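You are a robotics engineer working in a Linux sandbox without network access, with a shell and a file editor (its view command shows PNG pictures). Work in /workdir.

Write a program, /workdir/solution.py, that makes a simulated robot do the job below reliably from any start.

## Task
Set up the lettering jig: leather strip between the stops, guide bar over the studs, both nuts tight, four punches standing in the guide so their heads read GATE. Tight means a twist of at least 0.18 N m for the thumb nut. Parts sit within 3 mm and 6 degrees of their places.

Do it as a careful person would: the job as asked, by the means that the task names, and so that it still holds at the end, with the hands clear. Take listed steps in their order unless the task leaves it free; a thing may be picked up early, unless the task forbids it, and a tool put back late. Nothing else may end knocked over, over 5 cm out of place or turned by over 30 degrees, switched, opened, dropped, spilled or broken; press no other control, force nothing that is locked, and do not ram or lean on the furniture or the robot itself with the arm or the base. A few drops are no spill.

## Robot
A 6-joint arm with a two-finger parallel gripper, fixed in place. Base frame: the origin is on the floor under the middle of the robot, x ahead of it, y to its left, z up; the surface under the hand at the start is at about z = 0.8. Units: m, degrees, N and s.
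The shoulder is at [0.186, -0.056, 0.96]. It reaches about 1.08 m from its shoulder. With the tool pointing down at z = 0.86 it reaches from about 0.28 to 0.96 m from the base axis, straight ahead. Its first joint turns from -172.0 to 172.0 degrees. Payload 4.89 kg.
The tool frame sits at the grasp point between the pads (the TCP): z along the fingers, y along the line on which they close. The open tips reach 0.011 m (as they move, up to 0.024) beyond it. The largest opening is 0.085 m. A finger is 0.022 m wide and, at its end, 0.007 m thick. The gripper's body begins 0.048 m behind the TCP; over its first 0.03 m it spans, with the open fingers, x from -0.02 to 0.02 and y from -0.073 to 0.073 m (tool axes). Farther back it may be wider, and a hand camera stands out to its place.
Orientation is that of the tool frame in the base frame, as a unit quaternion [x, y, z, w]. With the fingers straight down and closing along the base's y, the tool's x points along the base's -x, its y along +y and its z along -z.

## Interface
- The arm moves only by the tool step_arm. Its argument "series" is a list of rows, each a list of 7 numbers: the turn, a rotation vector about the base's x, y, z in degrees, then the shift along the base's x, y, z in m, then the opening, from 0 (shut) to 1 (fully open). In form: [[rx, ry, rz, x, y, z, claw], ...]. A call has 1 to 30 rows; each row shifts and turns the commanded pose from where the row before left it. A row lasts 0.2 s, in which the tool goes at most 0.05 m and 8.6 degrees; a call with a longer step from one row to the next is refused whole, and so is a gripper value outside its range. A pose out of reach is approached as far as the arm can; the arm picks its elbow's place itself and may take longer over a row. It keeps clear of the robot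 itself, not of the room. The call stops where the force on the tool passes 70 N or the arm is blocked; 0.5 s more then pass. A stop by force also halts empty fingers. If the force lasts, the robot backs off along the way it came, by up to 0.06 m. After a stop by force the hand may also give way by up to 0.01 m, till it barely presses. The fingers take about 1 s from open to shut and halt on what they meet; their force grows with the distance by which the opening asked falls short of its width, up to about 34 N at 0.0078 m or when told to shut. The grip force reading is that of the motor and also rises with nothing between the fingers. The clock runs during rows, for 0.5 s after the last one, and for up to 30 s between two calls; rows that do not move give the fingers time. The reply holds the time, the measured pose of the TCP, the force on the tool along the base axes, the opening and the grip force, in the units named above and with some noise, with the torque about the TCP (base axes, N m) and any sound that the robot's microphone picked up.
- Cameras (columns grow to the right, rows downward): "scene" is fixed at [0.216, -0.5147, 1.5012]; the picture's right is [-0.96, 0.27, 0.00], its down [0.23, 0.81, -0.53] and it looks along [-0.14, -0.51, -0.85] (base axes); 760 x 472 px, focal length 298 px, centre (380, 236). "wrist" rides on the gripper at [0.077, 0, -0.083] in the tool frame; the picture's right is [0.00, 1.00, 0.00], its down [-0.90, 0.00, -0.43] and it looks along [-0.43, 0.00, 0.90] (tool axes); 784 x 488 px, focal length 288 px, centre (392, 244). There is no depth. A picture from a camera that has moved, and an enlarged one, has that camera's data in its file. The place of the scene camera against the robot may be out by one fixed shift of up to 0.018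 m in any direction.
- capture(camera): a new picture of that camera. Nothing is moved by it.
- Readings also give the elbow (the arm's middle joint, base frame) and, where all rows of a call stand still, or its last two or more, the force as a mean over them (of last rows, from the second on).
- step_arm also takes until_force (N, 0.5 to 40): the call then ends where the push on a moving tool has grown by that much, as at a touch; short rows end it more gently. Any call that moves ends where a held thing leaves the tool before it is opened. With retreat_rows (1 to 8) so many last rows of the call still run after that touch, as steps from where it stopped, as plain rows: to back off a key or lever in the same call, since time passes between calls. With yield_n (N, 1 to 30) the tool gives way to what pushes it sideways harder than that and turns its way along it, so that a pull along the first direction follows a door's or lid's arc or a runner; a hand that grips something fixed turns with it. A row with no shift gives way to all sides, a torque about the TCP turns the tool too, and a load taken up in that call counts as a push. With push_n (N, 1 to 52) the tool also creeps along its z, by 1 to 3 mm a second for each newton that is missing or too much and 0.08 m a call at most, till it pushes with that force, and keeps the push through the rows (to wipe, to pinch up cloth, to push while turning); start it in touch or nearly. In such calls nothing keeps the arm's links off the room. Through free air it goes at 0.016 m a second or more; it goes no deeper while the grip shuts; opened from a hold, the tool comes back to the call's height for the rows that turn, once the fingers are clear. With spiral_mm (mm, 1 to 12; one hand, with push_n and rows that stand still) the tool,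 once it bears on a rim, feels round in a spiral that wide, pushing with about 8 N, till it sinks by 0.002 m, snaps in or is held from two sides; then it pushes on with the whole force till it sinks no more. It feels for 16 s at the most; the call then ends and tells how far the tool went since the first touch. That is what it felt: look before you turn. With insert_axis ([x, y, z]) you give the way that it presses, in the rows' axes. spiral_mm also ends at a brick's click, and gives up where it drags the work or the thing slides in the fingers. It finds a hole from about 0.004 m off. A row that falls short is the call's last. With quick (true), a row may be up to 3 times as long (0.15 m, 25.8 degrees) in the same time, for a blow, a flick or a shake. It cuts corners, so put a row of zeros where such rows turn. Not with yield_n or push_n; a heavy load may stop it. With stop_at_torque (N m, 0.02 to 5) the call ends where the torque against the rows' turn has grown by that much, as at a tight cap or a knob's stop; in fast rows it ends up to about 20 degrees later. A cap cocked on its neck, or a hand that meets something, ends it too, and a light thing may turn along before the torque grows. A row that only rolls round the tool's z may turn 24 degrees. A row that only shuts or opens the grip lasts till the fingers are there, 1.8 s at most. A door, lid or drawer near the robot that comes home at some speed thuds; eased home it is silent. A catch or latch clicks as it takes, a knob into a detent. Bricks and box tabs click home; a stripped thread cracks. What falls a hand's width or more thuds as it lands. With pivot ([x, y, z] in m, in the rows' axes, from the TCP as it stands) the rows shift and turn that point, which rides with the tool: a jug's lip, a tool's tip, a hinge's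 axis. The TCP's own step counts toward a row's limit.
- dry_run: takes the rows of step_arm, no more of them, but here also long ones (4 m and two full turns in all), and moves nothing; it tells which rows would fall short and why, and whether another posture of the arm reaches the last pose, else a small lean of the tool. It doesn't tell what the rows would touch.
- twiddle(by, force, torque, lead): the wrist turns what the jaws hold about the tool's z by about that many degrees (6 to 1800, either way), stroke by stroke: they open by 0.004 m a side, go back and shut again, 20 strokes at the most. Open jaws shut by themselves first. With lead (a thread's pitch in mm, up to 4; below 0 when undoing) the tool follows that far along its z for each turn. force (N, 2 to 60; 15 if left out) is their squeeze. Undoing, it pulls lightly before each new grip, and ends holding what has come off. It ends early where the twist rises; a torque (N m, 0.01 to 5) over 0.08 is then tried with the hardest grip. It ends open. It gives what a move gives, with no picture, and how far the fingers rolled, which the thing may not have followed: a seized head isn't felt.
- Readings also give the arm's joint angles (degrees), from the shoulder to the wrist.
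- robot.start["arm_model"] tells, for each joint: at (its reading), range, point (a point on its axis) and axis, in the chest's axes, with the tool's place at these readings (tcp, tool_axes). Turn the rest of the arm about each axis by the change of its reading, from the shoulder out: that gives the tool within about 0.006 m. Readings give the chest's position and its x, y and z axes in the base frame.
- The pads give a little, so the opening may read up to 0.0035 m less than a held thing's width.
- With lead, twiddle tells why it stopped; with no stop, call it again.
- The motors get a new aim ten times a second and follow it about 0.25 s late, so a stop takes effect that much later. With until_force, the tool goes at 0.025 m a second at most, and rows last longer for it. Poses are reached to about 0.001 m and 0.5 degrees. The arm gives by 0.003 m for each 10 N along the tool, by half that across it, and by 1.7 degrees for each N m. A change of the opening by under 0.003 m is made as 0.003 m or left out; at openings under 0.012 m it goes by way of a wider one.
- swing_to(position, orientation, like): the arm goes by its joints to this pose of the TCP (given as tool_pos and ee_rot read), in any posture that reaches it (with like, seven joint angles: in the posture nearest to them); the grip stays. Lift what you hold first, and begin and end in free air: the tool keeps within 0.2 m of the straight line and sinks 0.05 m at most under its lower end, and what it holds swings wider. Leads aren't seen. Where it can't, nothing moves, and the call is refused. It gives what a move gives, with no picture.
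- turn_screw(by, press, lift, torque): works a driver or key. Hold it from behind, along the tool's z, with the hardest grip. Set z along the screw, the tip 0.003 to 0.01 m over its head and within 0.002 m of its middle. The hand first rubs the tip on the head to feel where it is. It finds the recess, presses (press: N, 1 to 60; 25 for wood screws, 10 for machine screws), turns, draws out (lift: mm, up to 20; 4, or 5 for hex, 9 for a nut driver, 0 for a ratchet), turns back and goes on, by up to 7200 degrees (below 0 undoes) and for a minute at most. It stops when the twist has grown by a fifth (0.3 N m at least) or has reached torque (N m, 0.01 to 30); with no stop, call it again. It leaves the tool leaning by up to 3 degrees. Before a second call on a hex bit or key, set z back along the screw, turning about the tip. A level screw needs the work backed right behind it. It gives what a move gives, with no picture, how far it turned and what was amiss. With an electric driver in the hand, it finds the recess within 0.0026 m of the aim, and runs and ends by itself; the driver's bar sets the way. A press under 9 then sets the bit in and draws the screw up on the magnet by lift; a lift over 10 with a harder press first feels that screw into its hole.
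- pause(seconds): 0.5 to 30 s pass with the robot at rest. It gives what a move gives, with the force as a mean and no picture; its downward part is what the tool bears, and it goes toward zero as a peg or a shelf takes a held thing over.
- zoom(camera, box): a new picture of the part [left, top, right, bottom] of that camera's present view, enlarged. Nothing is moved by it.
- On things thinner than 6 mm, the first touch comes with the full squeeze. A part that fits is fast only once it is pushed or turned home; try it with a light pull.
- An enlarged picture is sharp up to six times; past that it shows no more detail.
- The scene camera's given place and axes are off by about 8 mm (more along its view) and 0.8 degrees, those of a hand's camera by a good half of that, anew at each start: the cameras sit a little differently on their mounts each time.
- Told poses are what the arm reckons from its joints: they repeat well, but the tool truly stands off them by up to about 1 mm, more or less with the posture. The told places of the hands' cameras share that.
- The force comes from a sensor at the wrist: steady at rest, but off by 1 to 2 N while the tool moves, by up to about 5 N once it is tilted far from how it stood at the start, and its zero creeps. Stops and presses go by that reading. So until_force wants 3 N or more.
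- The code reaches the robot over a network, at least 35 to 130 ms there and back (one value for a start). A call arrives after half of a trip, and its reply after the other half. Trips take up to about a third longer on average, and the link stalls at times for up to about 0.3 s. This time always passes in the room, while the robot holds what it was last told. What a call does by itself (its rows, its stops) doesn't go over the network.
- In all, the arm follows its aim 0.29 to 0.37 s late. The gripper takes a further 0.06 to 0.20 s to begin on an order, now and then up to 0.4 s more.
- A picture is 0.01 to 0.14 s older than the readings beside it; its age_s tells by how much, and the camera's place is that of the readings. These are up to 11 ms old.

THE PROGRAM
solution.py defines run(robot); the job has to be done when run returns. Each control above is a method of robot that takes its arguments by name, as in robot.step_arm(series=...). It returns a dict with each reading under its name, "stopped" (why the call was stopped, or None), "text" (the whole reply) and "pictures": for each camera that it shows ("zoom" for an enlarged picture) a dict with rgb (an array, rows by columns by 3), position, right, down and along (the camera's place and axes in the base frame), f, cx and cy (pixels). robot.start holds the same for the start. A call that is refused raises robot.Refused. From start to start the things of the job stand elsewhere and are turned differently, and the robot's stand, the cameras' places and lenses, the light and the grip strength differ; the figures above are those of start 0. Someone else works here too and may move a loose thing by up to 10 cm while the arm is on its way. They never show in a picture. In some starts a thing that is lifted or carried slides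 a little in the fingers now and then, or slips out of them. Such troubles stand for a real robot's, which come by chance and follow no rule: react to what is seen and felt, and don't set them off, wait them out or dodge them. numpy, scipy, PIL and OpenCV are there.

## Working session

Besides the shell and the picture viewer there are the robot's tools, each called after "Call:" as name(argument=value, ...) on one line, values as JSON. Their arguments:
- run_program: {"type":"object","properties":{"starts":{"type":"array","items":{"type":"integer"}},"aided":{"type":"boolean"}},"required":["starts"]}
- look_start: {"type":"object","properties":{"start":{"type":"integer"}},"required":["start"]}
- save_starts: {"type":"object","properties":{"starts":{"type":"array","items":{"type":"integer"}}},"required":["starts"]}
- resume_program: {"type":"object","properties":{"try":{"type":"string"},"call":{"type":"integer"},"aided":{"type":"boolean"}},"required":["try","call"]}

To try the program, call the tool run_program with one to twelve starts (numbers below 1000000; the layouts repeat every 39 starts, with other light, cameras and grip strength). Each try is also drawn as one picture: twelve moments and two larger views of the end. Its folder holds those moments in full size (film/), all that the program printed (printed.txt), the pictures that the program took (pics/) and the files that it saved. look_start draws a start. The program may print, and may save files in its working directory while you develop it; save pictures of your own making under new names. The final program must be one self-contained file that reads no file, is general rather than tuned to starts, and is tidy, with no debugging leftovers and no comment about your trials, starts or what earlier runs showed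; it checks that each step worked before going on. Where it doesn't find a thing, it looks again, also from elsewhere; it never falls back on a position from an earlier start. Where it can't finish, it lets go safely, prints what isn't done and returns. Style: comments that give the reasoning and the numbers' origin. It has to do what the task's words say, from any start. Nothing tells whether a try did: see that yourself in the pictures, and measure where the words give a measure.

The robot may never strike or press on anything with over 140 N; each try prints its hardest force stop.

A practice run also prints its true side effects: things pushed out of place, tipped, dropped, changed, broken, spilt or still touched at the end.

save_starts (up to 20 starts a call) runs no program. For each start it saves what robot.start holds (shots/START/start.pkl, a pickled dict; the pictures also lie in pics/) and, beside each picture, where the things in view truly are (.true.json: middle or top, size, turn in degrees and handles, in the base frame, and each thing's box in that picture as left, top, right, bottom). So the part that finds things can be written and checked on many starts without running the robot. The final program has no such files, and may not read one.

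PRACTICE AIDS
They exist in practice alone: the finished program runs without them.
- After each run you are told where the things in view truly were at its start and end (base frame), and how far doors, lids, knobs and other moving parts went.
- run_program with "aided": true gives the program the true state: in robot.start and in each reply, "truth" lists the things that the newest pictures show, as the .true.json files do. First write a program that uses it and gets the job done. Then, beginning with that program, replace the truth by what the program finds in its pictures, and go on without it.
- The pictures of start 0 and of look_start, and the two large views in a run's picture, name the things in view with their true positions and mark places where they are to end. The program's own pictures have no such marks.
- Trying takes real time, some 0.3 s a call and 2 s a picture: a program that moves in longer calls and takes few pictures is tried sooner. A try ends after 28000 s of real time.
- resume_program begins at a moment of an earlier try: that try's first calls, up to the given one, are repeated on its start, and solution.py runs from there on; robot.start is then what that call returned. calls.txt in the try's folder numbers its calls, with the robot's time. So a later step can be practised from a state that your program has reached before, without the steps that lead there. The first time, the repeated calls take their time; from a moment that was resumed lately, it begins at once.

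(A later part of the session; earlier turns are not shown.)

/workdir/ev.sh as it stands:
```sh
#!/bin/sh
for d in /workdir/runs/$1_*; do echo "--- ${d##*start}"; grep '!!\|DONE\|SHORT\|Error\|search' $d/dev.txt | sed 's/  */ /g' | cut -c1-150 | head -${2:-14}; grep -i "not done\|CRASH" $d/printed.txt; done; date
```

Call:
run_program(starts=[167,1017,1134,1159,1089,1062,1086,1131,1099,1045,1000,1030], aided=true)

```text
start 167: the program ran to its end; ended at 961 s after 420 calls; force stops 0; side effects: none; picture: runs/048_start167/film.png
truly, at the start (base frame, m): lettering jig middle [0.293, 0.692, 0.826], turned -77.0 degrees; leather strip middle [0.219, 0.471, 0.812], turned -5.0 degrees; guide bar middle [0.165, 0.709, 0.809], turned -104.0 degrees; letter punch middle [0.327, 0.843, 0.835], turned -80.0 degrees; letter punch middle [0.28, 0.835, 0.835], turned -80.0 degrees; letter punch middle [0.319, 0.891, 0.835], turned -80.0 degrees; letter punch middle [0.272, 0.882, 0.835], turned -80.0 degrees; thumb nut middle [0.236, 0.568, 0.808], turned 178.0 degrees; thumb nut middle [0.43, 0.615, 0.808], turned 99.0 degrees; wooden rest middle [0.219, 0.471, 0.805], turned -5.0 degrees; badge blank middle [0.477, 0.487, 0.803], turned -77.0 degrees; badge blank middle [0.492, 0.419, 0.803], turned -77.0 degrees; badge blank middle [0.507, 0.351, 0.803], turned -77.0 degrees
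truly, at the end (base frame, m): lettering jig middle [0.293, 0.692, 0.826], turned -78.0 degrees; leather strip middle [0.293, 0.691, 0.817], turned 102.0 degrees; guide bar middle [0.292, 0.692, 0.828], turned -78.0 degrees; letter punch middle [0.284, 0.73, 0.849], turned -78.0 degrees; letter punch middle [0.29, 0.705, 0.849], turned -78.0 degrees; letter punch middle [0.295, 0.68, 0.849], turned -78.0 degrees; letter punch middle [0.3, 0.654, 0.849], turned -78.0 degrees; thumb nut middle [0.309, 0.619, 0.845], turned 118.0 degrees; thumb nut middle [0.277, 0.764, 0.845], turned 88.0 degrees; punch rack middle [0.299, 0.863, 0.81], turned -80.0 degrees; pencil middle [0.51, 0.797, 0.895], turned 103.0 degrees; pencil middle [0.5, 0.841, 0.895], turned 103.0 degrees; wooden rest middle [0.219, 0.471, 0.805], turned -5.0 degrees; leather key fob middle [0.531, 0.704, 0.802], turned -77.0 degrees; pencil middle [0.491, 0.885, 0.895], turned 103.0 degrees; pencil stand middle [0.5, 0.841, 0.825], turned -77.0 degrees
truly, parts that move: laminator power switch slides from 0 (shut) to 14 (open) mm: 0 at the start, 0 to 0 on the way, 0 at the end

start 1017: the program ran to its end; ended at 950 s after 415 calls; force stops 0; side effects: none; picture: runs/048_start1017/film.png
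truly, at the start (base frame, m): lettering jig middle [0.346, -0.718, 0.826], turned 168.0 degrees; leather strip middle [0.135, -0.688, 0.812], turned -86.0 degrees; guide bar middle [0.389, -0.574, 0.809], turned 157.0 degrees; letter punch middle [0.489, -0.733, 0.835], turned 137.0 degrees; letter punch middle [0.521, -0.698, 0.835], turned 137.0 degrees; letter punch middle [0.524, -0.766, 0.835], turned 137.0 degrees; letter punch middle [0.556, -0.73, 0.835], turned 137.0 degrees; thumb nut middle [0.269, -0.836, 0.808], turned -45.0 degrees; thumb nut middle [0.206, -0.766, 0.808], turned -17.0 degrees
truly, at the end (base frame, m): lettering jig middle [0.347, -0.717, 0.826], turned 167.0 degrees; leather strip middle [0.347, -0.718, 0.817], turned -13.0 degrees; guide bar middle [0.347, -0.718, 0.828], turned 167.0 degrees; letter punch middle [0.385, -0.727, 0.849], turned 167.0 degrees; letter punch middle [0.36, -0.721, 0.849], turned 167.0 degrees; letter punch middle [0.334, -0.715, 0.849], turned 167.0 degrees; letter punch middle [0.309, -0.71, 0.849], turned 167.0 degrees; thumb nut middle [0.419, -0.733, 0.845], turned -84.0 degrees; thumb nut middle [0.274, -0.701, 0.845], turned -52.0 degrees; punch rack middle [0.523, -0.732, 0.81], turned 137.0 degrees; pencil middle [0.35, -0.959, 0.895], turned -12.0 degrees; wooden rest middle [0.135, -0.688, 0.805], turned -86.0 degrees; pencil middle [0.394, -0.969, 0.895], turned -12.0 degrees; leather key fob middle [0.257, -0.939, 0.802], turned 168.0 degrees; pencil middle [0.437, -0.978, 0.895], turned -12.0 degrees; pencil stand middle [0.394, -0.969, 0.825], turned 168.0 degrees

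start 1134: the program ran to its end; ended at 916 s after 406 calls; force stops 0; side effects: none; picture: runs/048_start1134/film.png
truly, at the start (base frame, m): lettering jig middle [0.346, -0.718, 0.826], turned 168.0 degrees; leather strip middle [0.135, -0.688, 0.812], turned -86.0 degrees; guide bar middle [0.389, -0.574, 0.809], turned 157.0 degrees; letter punch middle [0.489, -0.733, 0.835], turned 137.0 degrees; letter punch middle [0.521, -0.698, 0.835], turned 137.0 degrees; letter punch middle [0.524, -0.766, 0.835], turned 137.0 degrees; letter punch middle [0.556, -0.73, 0.835], turned 137.0 degrees; thumb nut middle [0.269, -0.836, 0.808], turned -45.0 degrees; thumb nut middle [0.206, -0.766, 0.808], turned -17.0 degrees; wooden rest middle [0.135, -0.688, 0.805], turned -86.0 degrees
truly, at the end (base frame, m): lettering jig middle [0.346, -0.718, 0.826], turned 167.0 degrees; leather strip middle [0.345, -0.718, 0.817], turned -13.0 degrees; guide bar middle [0.346, -0.718, 0.828], turned 167.0 degrees; letter punch middle [0.385, -0.727, 0.849], turned 167.0 degrees; letter punch middle [0.359, -0.721, 0.849], turned 167.0 degrees; letter punch middle [0.334, -0.715, 0.849], turned 167.0 degrees; letter punch middle [0.308, -0.709, 0.849], turned 167.0 degrees; thumb nut middle [0.418, -0.734, 0.845], turned -83.0 degrees; thumb nut middle [0.274, -0.702, 0.845], turned -52.0 degrees; punch rack middle [0.522, -0.732, 0.81], turned 137.0 degrees; pencil middle [0.349, -0.959, 0.895], turned -12.0 degrees; wooden rest middle [0.135, -0.688, 0.805], turned -86.0 degrees; pencil middle [0.393, -0.969, 0.895], turned -12.0 degrees; leather key fob middle [0.257, -0.939, 0.802], turned 168.0 degrees; pencil middle [0.437, -0.978, 0.895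], turned -12.0 degrees; pencil stand middle [0.393, -0.969, 0.825], turned 168.0 degrees

start 1159: the program ran to its end; ended at 995 s after 431 calls; force stops 0; side effects: none; picture: runs/048_start1159/film.png
truly, at the start (base frame, m): lettering jig middle [0.763, -0.427, 0.826], turned -165.0 degrees; leather strip middle [0.567, -0.347, 0.812], turned -52.0 degrees; guide bar middle [0.7, -0.298, 0.809], turned -146.0 degrees; letter punch middle [0.883, -0.302, 0.835], turned -180.0 degrees; letter punch middle [0.883, -0.254, 0.835], turned -180.0 degrees; letter punch middle [0.931, -0.301, 0.835], turned -180.0 degrees; letter punch middle [0.931, -0.253, 0.835], turned -180.0 degrees; thumb nut middle [0.664, -0.597, 0.808], turned -22.0 degrees; thumb nut middle [0.554, -0.471, 0.808], turned 8.0 degrees; booklet middle [0.319, -0.704, 0.802], turned -165.0 degrees; booklet middle [0.199, -0.736, 0.802], turned -165.0 degrees; badge blank middle [0.43, -0.654, 0.803], turned -165.0 degrees; badge blank middle [0.498, -0.636, 0.803], turned -165.0 degrees; wooden rest middle [0.567, -0.347, 0.805], turned -52.0 degrees
truly, at the end (base frame, m): lettering jig middle [0.763, -0.426, 0.826], turned -165.0 degrees; leather strip middle [0.762, -0.426, 0.817], turned 15.0 degrees; guide bar middle [0.764, -0.427, 0.828], turned -165.0 degrees; letter punch middle [0.801, -0.417, 0.849], turned -165.0 degrees; letter punch middle [0.776, -0.424, 0.849], turned -165.0 degrees; letter punch middle [0.751, -0.43, 0.849], turned -165.0 degrees; letter punch middle [0.725, -0.436, 0.849], turned -166.0 degrees; thumb nut middle [0.692, -0.445, 0.845], turned -44.0 degrees; thumb nut middle [0.835, -0.407, 0.845], turned -16.0 degrees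; pencil middle [0.876, -0.64, 0.895], turned 15.0 degrees; wooden rest middle [0.567, -0.347, 0.805], turned -52.0 degrees; pencil middle [0.92, -0.629, 0.895], turned 15.0 degrees; punch rack middle [0.907, -0.277, 0.81], turned -180.0 degrees; leather key fob middle [0.785, -0.664, 0.802], turned -165.0 degrees; pencil middle [0.963, -0.617, 0.895], turned 15.0 degrees; pencil stand middle [0.92, -0.629, 0.825], turned -165.0 degrees

start 1089: the program ran to its end; ended at 1016 s after 414 calls; force stops 0; side effects: none; picture: runs/048_start1089/film.png
truly, at the start (base frame, m): lettering jig middle [0.645, -0.583, 0.826], turned -178.0 degrees; leather strip middle [0.475, -0.485, 0.812], turned -129.0 degrees; guide bar middle [0.656, -0.489, 0.809], turned 169.0 degrees; letter punch middle [0.787, -0.492, 0.835], turned 179.0 degrees; letter punch middle [0.788, -0.444, 0.835], turned 179.0 degrees; letter punch middle [0.835, -0.493, 0.835], turned 179.0 degrees; letter punch middle [0.836, -0.445, 0.835], turned 179.0 degrees; thumb nut middle [0.529, -0.717, 0.808], turned 22.0 degrees; thumb nut middle [0.442, -0.623, 0.808], turned 16.0 degrees
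truly, at the end (base frame, m): lettering jig middle [0.645, -0.583, 0.826], turned -178.0 degrees; leather strip middle [0.645, -0.583, 0.817], turned 1.0 degrees; guide bar middle [0.645, -0.583, 0.828], turned -178.0 degrees; letter punch middle [0.684, -0.582, 0.849], turned -178.0 degrees; letter punch middle [0.657, -0.583, 0.849], turned -178.0 degrees; letter punch middle [0.632, -0.584, 0.849], turned -178.0 degrees; letter punch middle [0.606, -0.584, 0.849], turned -178.0 degrees; thumb nut middle [0.719, -0.58, 0.845], turned -31.0 degrees; thumb nut middle [0.571, -0.585, 0.845], turned -2.0 degrees; wooden rest middle [0.476, -0.483, 0.805], turned -88.0 degrees; pencil middle [0.707, -0.816, 0.895], turned 2.0 degrees; punch rack middle [0.811, -0.468, 0.81], turned 179.0 degrees; pencil middle [0.752, -0.815, 0.895], turned 2.0 degrees; leather key fob middle [0.612, -0.819, 0.802], turned -178.0 degrees; pencil middle [0.797, -0.814, 0.895], turned 2.0 degrees; pencil stand middle [0.752, -0.815, 0.825], turned -178.0 degrees

start 1062: the program ran to its end; ended at 1083 s after 496 calls; force stops 0; side effects: none; picture: runs/048_start1062/film.png
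truly, at the start (base frame, m): lettering jig middle [0.504, -0.575, 0.826], turned 167.0 degrees; leather strip middle [0.382, -0.439, 0.812], turned -125.0 degrees; guide bar middle [0.571, -0.454, 0.809], turned -51.0 degrees; letter punch middle [0.672, -0.623, 0.835], turned 164.0 degrees; letter punch middle [0.685, -0.577, 0.835], turned 164.0 degrees; letter punch middle [0.718, -0.636, 0.835], turned 164.0 degrees; letter punch middle [0.731, -0.59, 0.835], turned 164.0 degrees; thumb nut middle [0.352, -0.594, 0.808], turned 86.0 degrees; thumb nut middle [0.292, -0.445, 0.808], turned -44.0 degrees; badge blank middle [0.171, -0.637, 0.803], turned 167.0 degrees; badge blank middle [0.103, -0.622, 0.803], turned 167.0 degrees; badge blank middle [0.24, -0.653, 0.803], turned 167.0 degrees; wooden rest middle [0.382, -0.439, 0.805], turned -125.0 degrees; booklet middle [-0.018, -0.614, 0.802], turned 167.0 degrees; leather key fob middle [0.295, -0.769, 0.802], turned 167.0 degrees
truly, at the end (base frame, m): lettering jig middle [0.504, -0.575, 0.826], turned 167.0 degrees; leather strip middle [0.504, -0.575, 0.817], turned -14.0 degrees; guide bar middle [0.503, -0.575, 0.828], turned -13.0 degrees; letter punch middle [0.542, -0.584, 0.849], turned 167.0 degrees; letter punch middle [0.516, -0.579, 0.849], turned 167.0 degrees; letter punch middle [0.491, -0.573, 0.849], turned 167.0 degrees; letter punch middle [0.466, -0.567, 0.849], turned 167.0 degrees; thumb nut middle [0.432, -0.558, 0.845], turned 52.0 degrees; thumb nut middle [0.576, -0.591, 0.845], turned -94.0 degrees; wooden rest middle [0.382, -0.439, 0.805], turned -125.0 degrees; pencil middle [0.505, -0.817, 0.895], turned -13.0 degrees; punch rack middle [0.701, -0.606, 0.81],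 turned 164.0 degrees; pencil middle [0.548, -0.827, 0.895], turned -13.0 degrees; leather key fob middle [0.412, -0.795, 0.802], turned 167.0 degrees; pencil middle [0.592, -0.837, 0.895], turned -13.0 degrees; pencil stand middle [0.549, -0.827, 0.825], turned 167.0 degrees
trouble: the fingers closed to 0 mm
trouble: a part slipped out of the fingers

start 1086: the program ran to its end; ended at 932 s after 428 calls; force stops 0; side effects: none; picture: runs/048_start1086/film.png
truly, at the start (base frame, m): lettering jig middle [0.569, -0.523, 0.826], turned -176.0 degrees; leather strip middle [0.416, -0.419, 0.812], turned -111.0 degrees; guide bar middle [0.631, -0.4, 0.809], turned -152.0 degrees; letter punch middle [0.718, -0.569, 0.835], turned 149.0 degrees; letter punch middle [0.743, -0.528, 0.835], turned 149.0 degrees; letter punch middle [0.76, -0.594, 0.835], turned 149.0 degrees; letter punch middle [0.784, -0.553, 0.835], turned 149.0 degrees; thumb nut middle [0.563, -0.666, 0.808], turned 23.0 degrees; thumb nut middle [0.444, -0.669, 0.808], turned 174.0 degrees; booklet middle [0.081, -0.712, 0.802], turned -176.0 degrees; booklet middle [-0.044, -0.72, 0.802], turned -176.0 degrees; badge blank middle [0.199, -0.684, 0.803], turned -176.0 degrees; badge blank middle [0.269, -0.679, 0.803], turned -176.0 degrees; badge blank middle [0.339, -0.674, 0.803], turned -176.0 degrees; wooden gift tag middle [-0.26, -0.705, 0.802], turned -176.0 degrees
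truly, at the end (base frame, m): lettering jig middle [0.57, -0.523, 0.826], turned -176.0 degrees; leather strip middle [0.569, -0.523, 0.817], turned 3.0 degrees; guide bar middle [0.569, -0.524, 0.828], turned -176.0 degrees; letter punch middle [0.609, -0.522, 0.849], turned -176.0 degrees; letter punch middle [0.582, -0.523, 0.849], turned -176.0 degrees; letter punch middle [0.557, -0.525, 0.849], turned -176.0 degrees; letter punch middle [0.531, -0.527, 0.849], turned -176.0 degrees; thumb nut middle [0.643, -0.519, 0.845], turned -18.0 degrees; thumb nut middle [0.496, -0.528, 0.845], turned 153.0 degrees; wooden rest middle [0.416, -0.419, 0.805], turned -111.0 degrees; punch rack middle [0.751, -0.561, 0.81], turned 149.0 degrees; pencil middle [0.685, -0.751, 0.895], turned 4.0 degrees; leather key fob middle [0.545, -0.761, 0.802], turned -176.0 degrees; pencil middle [0.73, -0.748, 0.895], turned 4.0 degrees; pencil stand middle [0.685, -0.751, 0.825], turned -176.0 degrees; leather key fob middle [0.485, -0.765, 0.802], turned -176.0 degrees
truly, parts that move: laminator power switch slides from 0 (shut) to 14 (open) mm: 0 at the start, 0 to 0 on the way, 0 at the end

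start 1131: the program ran to its end; ended at 940 s after 414 calls; force stops 0; side effects: none; picture: runs/048_start1131/film.png
truly, at the start (base frame, m): lettering jig middle [0.377, -0.684, 0.826], turned -2.0 degrees; leather strip middle [0.154, -0.602, 0.812], turned -76.0 degrees; guide bar middle [0.401, -0.559, 0.809], turned -161.0 degrees; letter punch middle [0.515, -0.699, 0.835], turned 171.0 degrees; letter punch middle [0.522, -0.651, 0.835], turned 171.0 degrees; letter punch middle [0.562, -0.706, 0.835], turned 171.0 degrees; letter punch middle [0.57, -0.659, 0.835], turned 171.0 degrees; thumb nut middle [0.294, -0.773, 0.808], turned -58.0 degrees; thumb nut middle [0.178, -0.754, 0.808], turned -29.0 degrees
truly, at the end (base frame, m): lettering jig middle [0.377, -0.683, 0.826], turned -2.0 degrees; leather strip middle [0.377, -0.684, 0.817], turned -2.0 degrees; guide bar middle [0.377, -0.683, 0.828], turned 178.0 degrees; letter punch middle [0.415, -0.685, 0.849], turned 178.0 degrees; letter punch middle [0.39, -0.684, 0.849], turned 178.0 degrees; letter punch middle [0.364, -0.683, 0.849], turned 178.0 degrees; letter punch middle [0.338, -0.682, 0.849], turned 178.0 degrees; thumb nut middle [0.451, -0.686, 0.845], turned -98.0 degrees; thumb nut middle [0.303, -0.681, 0.845], turned -48.0 degrees; pencil middle [0.38, -0.908, 0.895], turned -12.0 degrees; punch rack middle [0.542, -0.679, 0.81], turned 171.0 degrees; pencil middle [0.424, -0.917, 0.895], turned -12.0 degrees; leather key fob middle [0.287, -0.889, 0.802], turned 168.0 degrees; pencil stand middle [0.424, -0.917, 0.825], turned 168.0 degrees; wooden rest middle [0.154, -0.602, 0.805], turned -76.0 degrees; laminating pouch middle [0.692, -0.706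, 0.8], turned 168.0 degrees

start 1099: the program ran to its end; ended at 967 s after 428 calls; force stops 0; side effects: none; picture: runs/048_start1099/film.png
truly, at the start (base frame, m): lettering jig middle [0.543, -0.625, 0.826], turned -60.0 degrees; leather strip middle [0.329, -0.478, 0.812], turned -97.0 degrees; guide bar middle [0.505, -0.459, 0.809], turned 158.0 degrees; letter punch middle [0.704, -0.564, 0.835], turned 164.0 degrees; letter punch middle [0.717, -0.518, 0.835], turned 164.0 degrees; letter punch middle [0.75, -0.577, 0.835], turned 164.0 degrees; letter punch middle [0.763, -0.531, 0.835], turned 164.0 degrees; thumb nut middle [0.435, -0.516, 0.808], turned 12.0 degrees; thumb nut middle [0.308, -0.63, 0.808], turned -175.0 degrees; wooden rest middle [0.329, -0.478, 0.805], turned -97.0 degrees
truly, at the end (base frame, m): lettering jig middle [0.543, -0.625, 0.826], turned -60.0 degrees; leather strip middle [0.543, -0.625, 0.817], turned -60.0 degrees; guide bar middle [0.543, -0.626, 0.828], turned 120.0 degrees; letter punch middle [0.563, -0.66, 0.849], turned 120.0 degrees; letter punch middle [0.55, -0.637, 0.849], turned 120.0 degrees; letter punch middle [0.537, -0.615, 0.849], turned 120.0 degrees; letter punch middle [0.524, -0.592, 0.849], turned 120.0 degrees; thumb nut middle [0.581, -0.689, 0.845], turned -55.0 degrees; thumb nut middle [0.506, -0.561, 0.845], turned 160.0 degrees; pencil middle [0.521, -0.85, 0.895], turned -11.0 degrees; pencil middle [0.565, -0.859, 0.895], turned -11.0 degrees; punch rack middle [0.734, -0.548, 0.81], turned 164.0 degrees; pencil middle [0.609, -0.868, 0.895], turned -11.0 degrees; pencil stand middle [0.565, -0.859, 0.825], turned 169.0 degrees; leather key fob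 middle [0.428, -0.832, 0.802], turned 169.0 degrees; wooden rest middle [0.329, -0.478, 0.805], turned -97.0 degrees

start 1045: the program ran to its end; ended at 934 s after 418 calls; force stops 0; side effects: none; picture: runs/048_start1045/film.png
truly, at the start (base frame, m): lettering jig middle [0.671, -0.517, 0.826], turned 133.0 degrees; leather strip middle [0.491, -0.448, 0.812], turned -53.0 degrees; guide bar middle [0.633, -0.392, 0.809], turned -169.0 degrees; letter punch middle [0.787, -0.419, 0.835], turned 166.0 degrees; letter punch middle [0.799, -0.372, 0.835], turned 166.0 degrees; letter punch middle [0.834, -0.43, 0.835], turned 166.0 degrees; letter punch middle [0.845, -0.383, 0.835], turned 166.0 degrees; thumb nut middle [0.551, -0.613, 0.808], turned -18.0 degrees; thumb nut middle [0.456, -0.561, 0.808], turned 115.0 degrees
truly, at the end (base frame, m): lettering jig middle [0.671, -0.517, 0.826], turned 133.0 degrees; leather strip middle [0.672, -0.517, 0.817], turned -48.0 degrees; guide bar middle [0.671, -0.517, 0.828], turned 132.0 degrees; letter punch middle [0.697, -0.546, 0.849], turned 133.0 degrees; letter punch middle [0.68, -0.527, 0.849], turned 132.0 degrees; letter punch middle [0.663, -0.508, 0.849], turned 132.0 degrees; letter punch middle [0.645, -0.489, 0.849], turned 132.0 degrees; thumb nut middle [0.621, -0.462, 0.845], turned -33.0 degrees; thumb nut middle [0.721, -0.572, 0.845], turned 72.0 degrees; punch rack middle [0.816, -0.401, 0.81], turned 166.0 degrees; wooden rest middle [0.491, -0.448, 0.805], turned -53.0 degrees; pencil middle [0.768, -0.72, 0.895], turned 11.0 degrees; pencil middle [0.812, -0.711, 0.895], turned 11.0 degrees; leather key fob middle [0.674, -0.737, 0.802], turned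 -169.0 degrees; pencil middle [0.856, -0.703, 0.895], turned 11.0 degrees; pencil stand middle [0.812, -0.711, 0.825], turned -169.0 degrees

start 1000: the program ran to its end; ended at 1017 s after 444 calls; force stops 0; side effects: none; picture: runs/048_start1000/film.png
truly, at the start (base frame, m): lettering jig middle [0.497, -0.719, 0.826], turned 168.0 degrees; leather strip middle [0.35, -0.574, 0.812], turned -74.0 degrees; guide bar middle [0.552, -0.592, 0.809], turned 159.0 degrees; letter punch middle [0.674, -0.643, 0.835], turned 153.0 degrees; letter punch middle [0.695, -0.6, 0.835], turned 153.0 degrees; letter punch middle [0.716, -0.664, 0.835], turned 153.0 degrees; letter punch middle [0.738, -0.622, 0.835], turned 153.0 degrees; thumb nut middle [0.42, -0.603, 0.808], turned -71.0 degrees; booklet middle [-0.025, -0.766, 0.802], turned 168.0 degrees; booklet middle [-0.147, -0.74, 0.802], turned 168.0 degrees; badge blank middle [0.097, -0.772, 0.803], turned 168.0 degrees; badge blank middle [0.165, -0.787, 0.803], turned 168.0 degrees; wooden gift tag middle [-0.351, -0.666, 0.802], turned 168.0 degrees; badge blank middle [0.234, -0.801, 0.803], turned 168.0 degrees; wooden rest middle [0.357, -0.582, 0.805], turned -102.0 degrees
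truly, at the end (base frame, m): lettering jig middle [0.497, -0.719, 0.826], turned 168.0 degrees; leather strip middle [0.496, -0.718, 0.817], turned -13.0 degrees; guide bar middle [0.496, -0.72, 0.828], turned 167.0 degrees; letter punch middle [0.534, -0.728, 0.849], turned 167.0 degrees; letter punch middle [0.509, -0.723, 0.849], turned 167.0 degrees; letter punch middle [0.484, -0.717, 0.849], turned 167.0 degrees; letter punch middle [0.459, -0.711, 0.849], turned 167.0 degrees; thumb nut middle [0.424, -0.703, 0.845], turned -3.0 degrees; thumb nut middle [0.569, -0.735, 0.845], turned -117.0 degrees; wooden rest middle [0.357, -0.582, 0.805], turned -102.0 degrees; pencil middle [0.501, -0.96, 0.895], turned -12.0 degrees; pencil middle [0.545, -0.97, 0.895], turned -12.0 degrees; leather key fob middle [0.409, -0.941, 0.802], turned 168.0 degrees; punch rack middle [0.706, -0.632, 0.81], turned 153.0 degrees; pencil middle [0.589, -0.979, 0.895], turned -12.0 degrees; pencil stand middle [0.545, -0.97, 0.825], turned 168.0 degrees

start 1030: the program ran to its end; ended at 999 s after 428 calls; force stops 0; side effects: none; picture: runs/048_start1030/film.png
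truly, at the start (base frame, m): lettering jig middle [0.342, 0.665, 0.826], turned -98.0 degrees; leather strip middle [0.247, 0.432, 0.812], turned -26.0 degrees; guide bar middle [0.191, 0.68, 0.809], turned 125.0 degrees; letter punch middle [0.382, 0.839, 0.835], turned -73.0 degrees; letter punch middle [0.336, 0.825, 0.835], turned -73.0 degrees; letter punch middle [0.368, 0.885, 0.835], turned -73.0 degrees; letter punch middle [0.322, 0.871, 0.835], turned -73.0 degrees; thumb nut middle [0.431, 0.496, 0.808], turned 102.0 degrees; thumb nut middle [0.398, 0.399, 0.808], turned 145.0 degrees; wooden rest middle [0.247, 0.432, 0.805], turned -26.0 degrees
truly, at the end (base frame, m): lettering jig middle [0.343, 0.665, 0.826], turned -98.0 degrees; leather strip middle [0.343, 0.665, 0.817], turned 81.0 degrees; guide bar middle [0.343, 0.665, 0.828], turned 81.0 degrees; letter punch middle [0.348, 0.704, 0.849], turned -99.0 degrees; letter punch middle [0.345, 0.678, 0.849], turned -98.0 degrees; letter punch middle [0.341, 0.653, 0.849], turned -99.0 degrees; letter punch middle [0.337, 0.627, 0.849], turned -99.0 degrees; thumb nut middle [0.332, 0.592, 0.845], turned 85.0 degrees; thumb nut middle [0.353, 0.738, 0.845], turned 114.0 degrees; punch rack middle [0.352, 0.855, 0.81], turned -73.0 degrees; pencil middle [0.563, 0.731, 0.895], turned 99.0 degrees; pencil middle [0.556, 0.775, 0.895], turned 99.0 degrees; wooden rest middle [0.247, 0.432, 0.805], turned -26.0 degrees; pencil middle [0.549, 0.82, 0.895], turned 99.0 degrees; pencil stand middle [0.556, 0.775, 0.825], turned -81.0 degrees; leather key fob middle [0.577, 0.637, 0.802], turned -81.0 degrees
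truly, parts that move: laminator power switch slides from 0 (shut) to 14 (open) mm: 0 at the start, 0 to 0 on the way, 0 at the end
```

```bash
cd /workdir && ./ev.sh 048; cat ends.py; python3 ends.py 048
```

```text
--- 1000
 34.9 SHORT : row 3 (row 3: the arm would meet the robot's body; short by 0.017 m and 3.0 degrees) [67.2 -413.0 1114.4 y84.6 t178.1] [-106.8, -13.6, 0
1016.7 == DONE
--- 1017
 32.7 search second nut
 950.2 == DONE
--- 1030
 999.3 == DONE
--- 1045
 933.8 == DONE
--- 1062
 105.6 !! the fingers closed to 0 mm ['lay_bar', 'fetch', 'take'] [571.4 -453.9 828.9 y128.7 t179.9]
 129.8 search bar
 965.4 !! a part slipped out of the fingers ['stand_punch', 'fetch', 'take', 'ferry', 'fly', 'follow', 'step'] [731.5 -590.0 908.5 y163.7 t179.7]
 966.6 search E
1082.8 == DONE
--- 1086
 931.5 == DONE
--- 1089
1016.3 == DONE
--- 1099
 32.6 search T
 966.4 == DONE
--- 1131
 940.4 == DONE
--- 1134
 915.5 == DONE
--- 1159
 994.9 == DONE
--- 167
 961.3 == DONE
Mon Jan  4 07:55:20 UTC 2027
from lib import *
import sys
ims=[]
for d in sorted(glob.glob(f'runs/{sys.argv[1]}_*')):
    im=np.array(Image.open(sorted(glob.glob(d+'/pics/*.png'))[-1]).convert('RGB'))
    f=np.array(Image.open(d+'/film.png').convert('RGB'))[600:,640:][30:330,170:470].copy()
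    f=np.ascontiguousarray(f[::-1,::-1]); cv2.putText(f,d[-3:],(4,16),0,.6,(255,255,255),2); ims.append(f)
sheet(ims,4,s=1.15)
```

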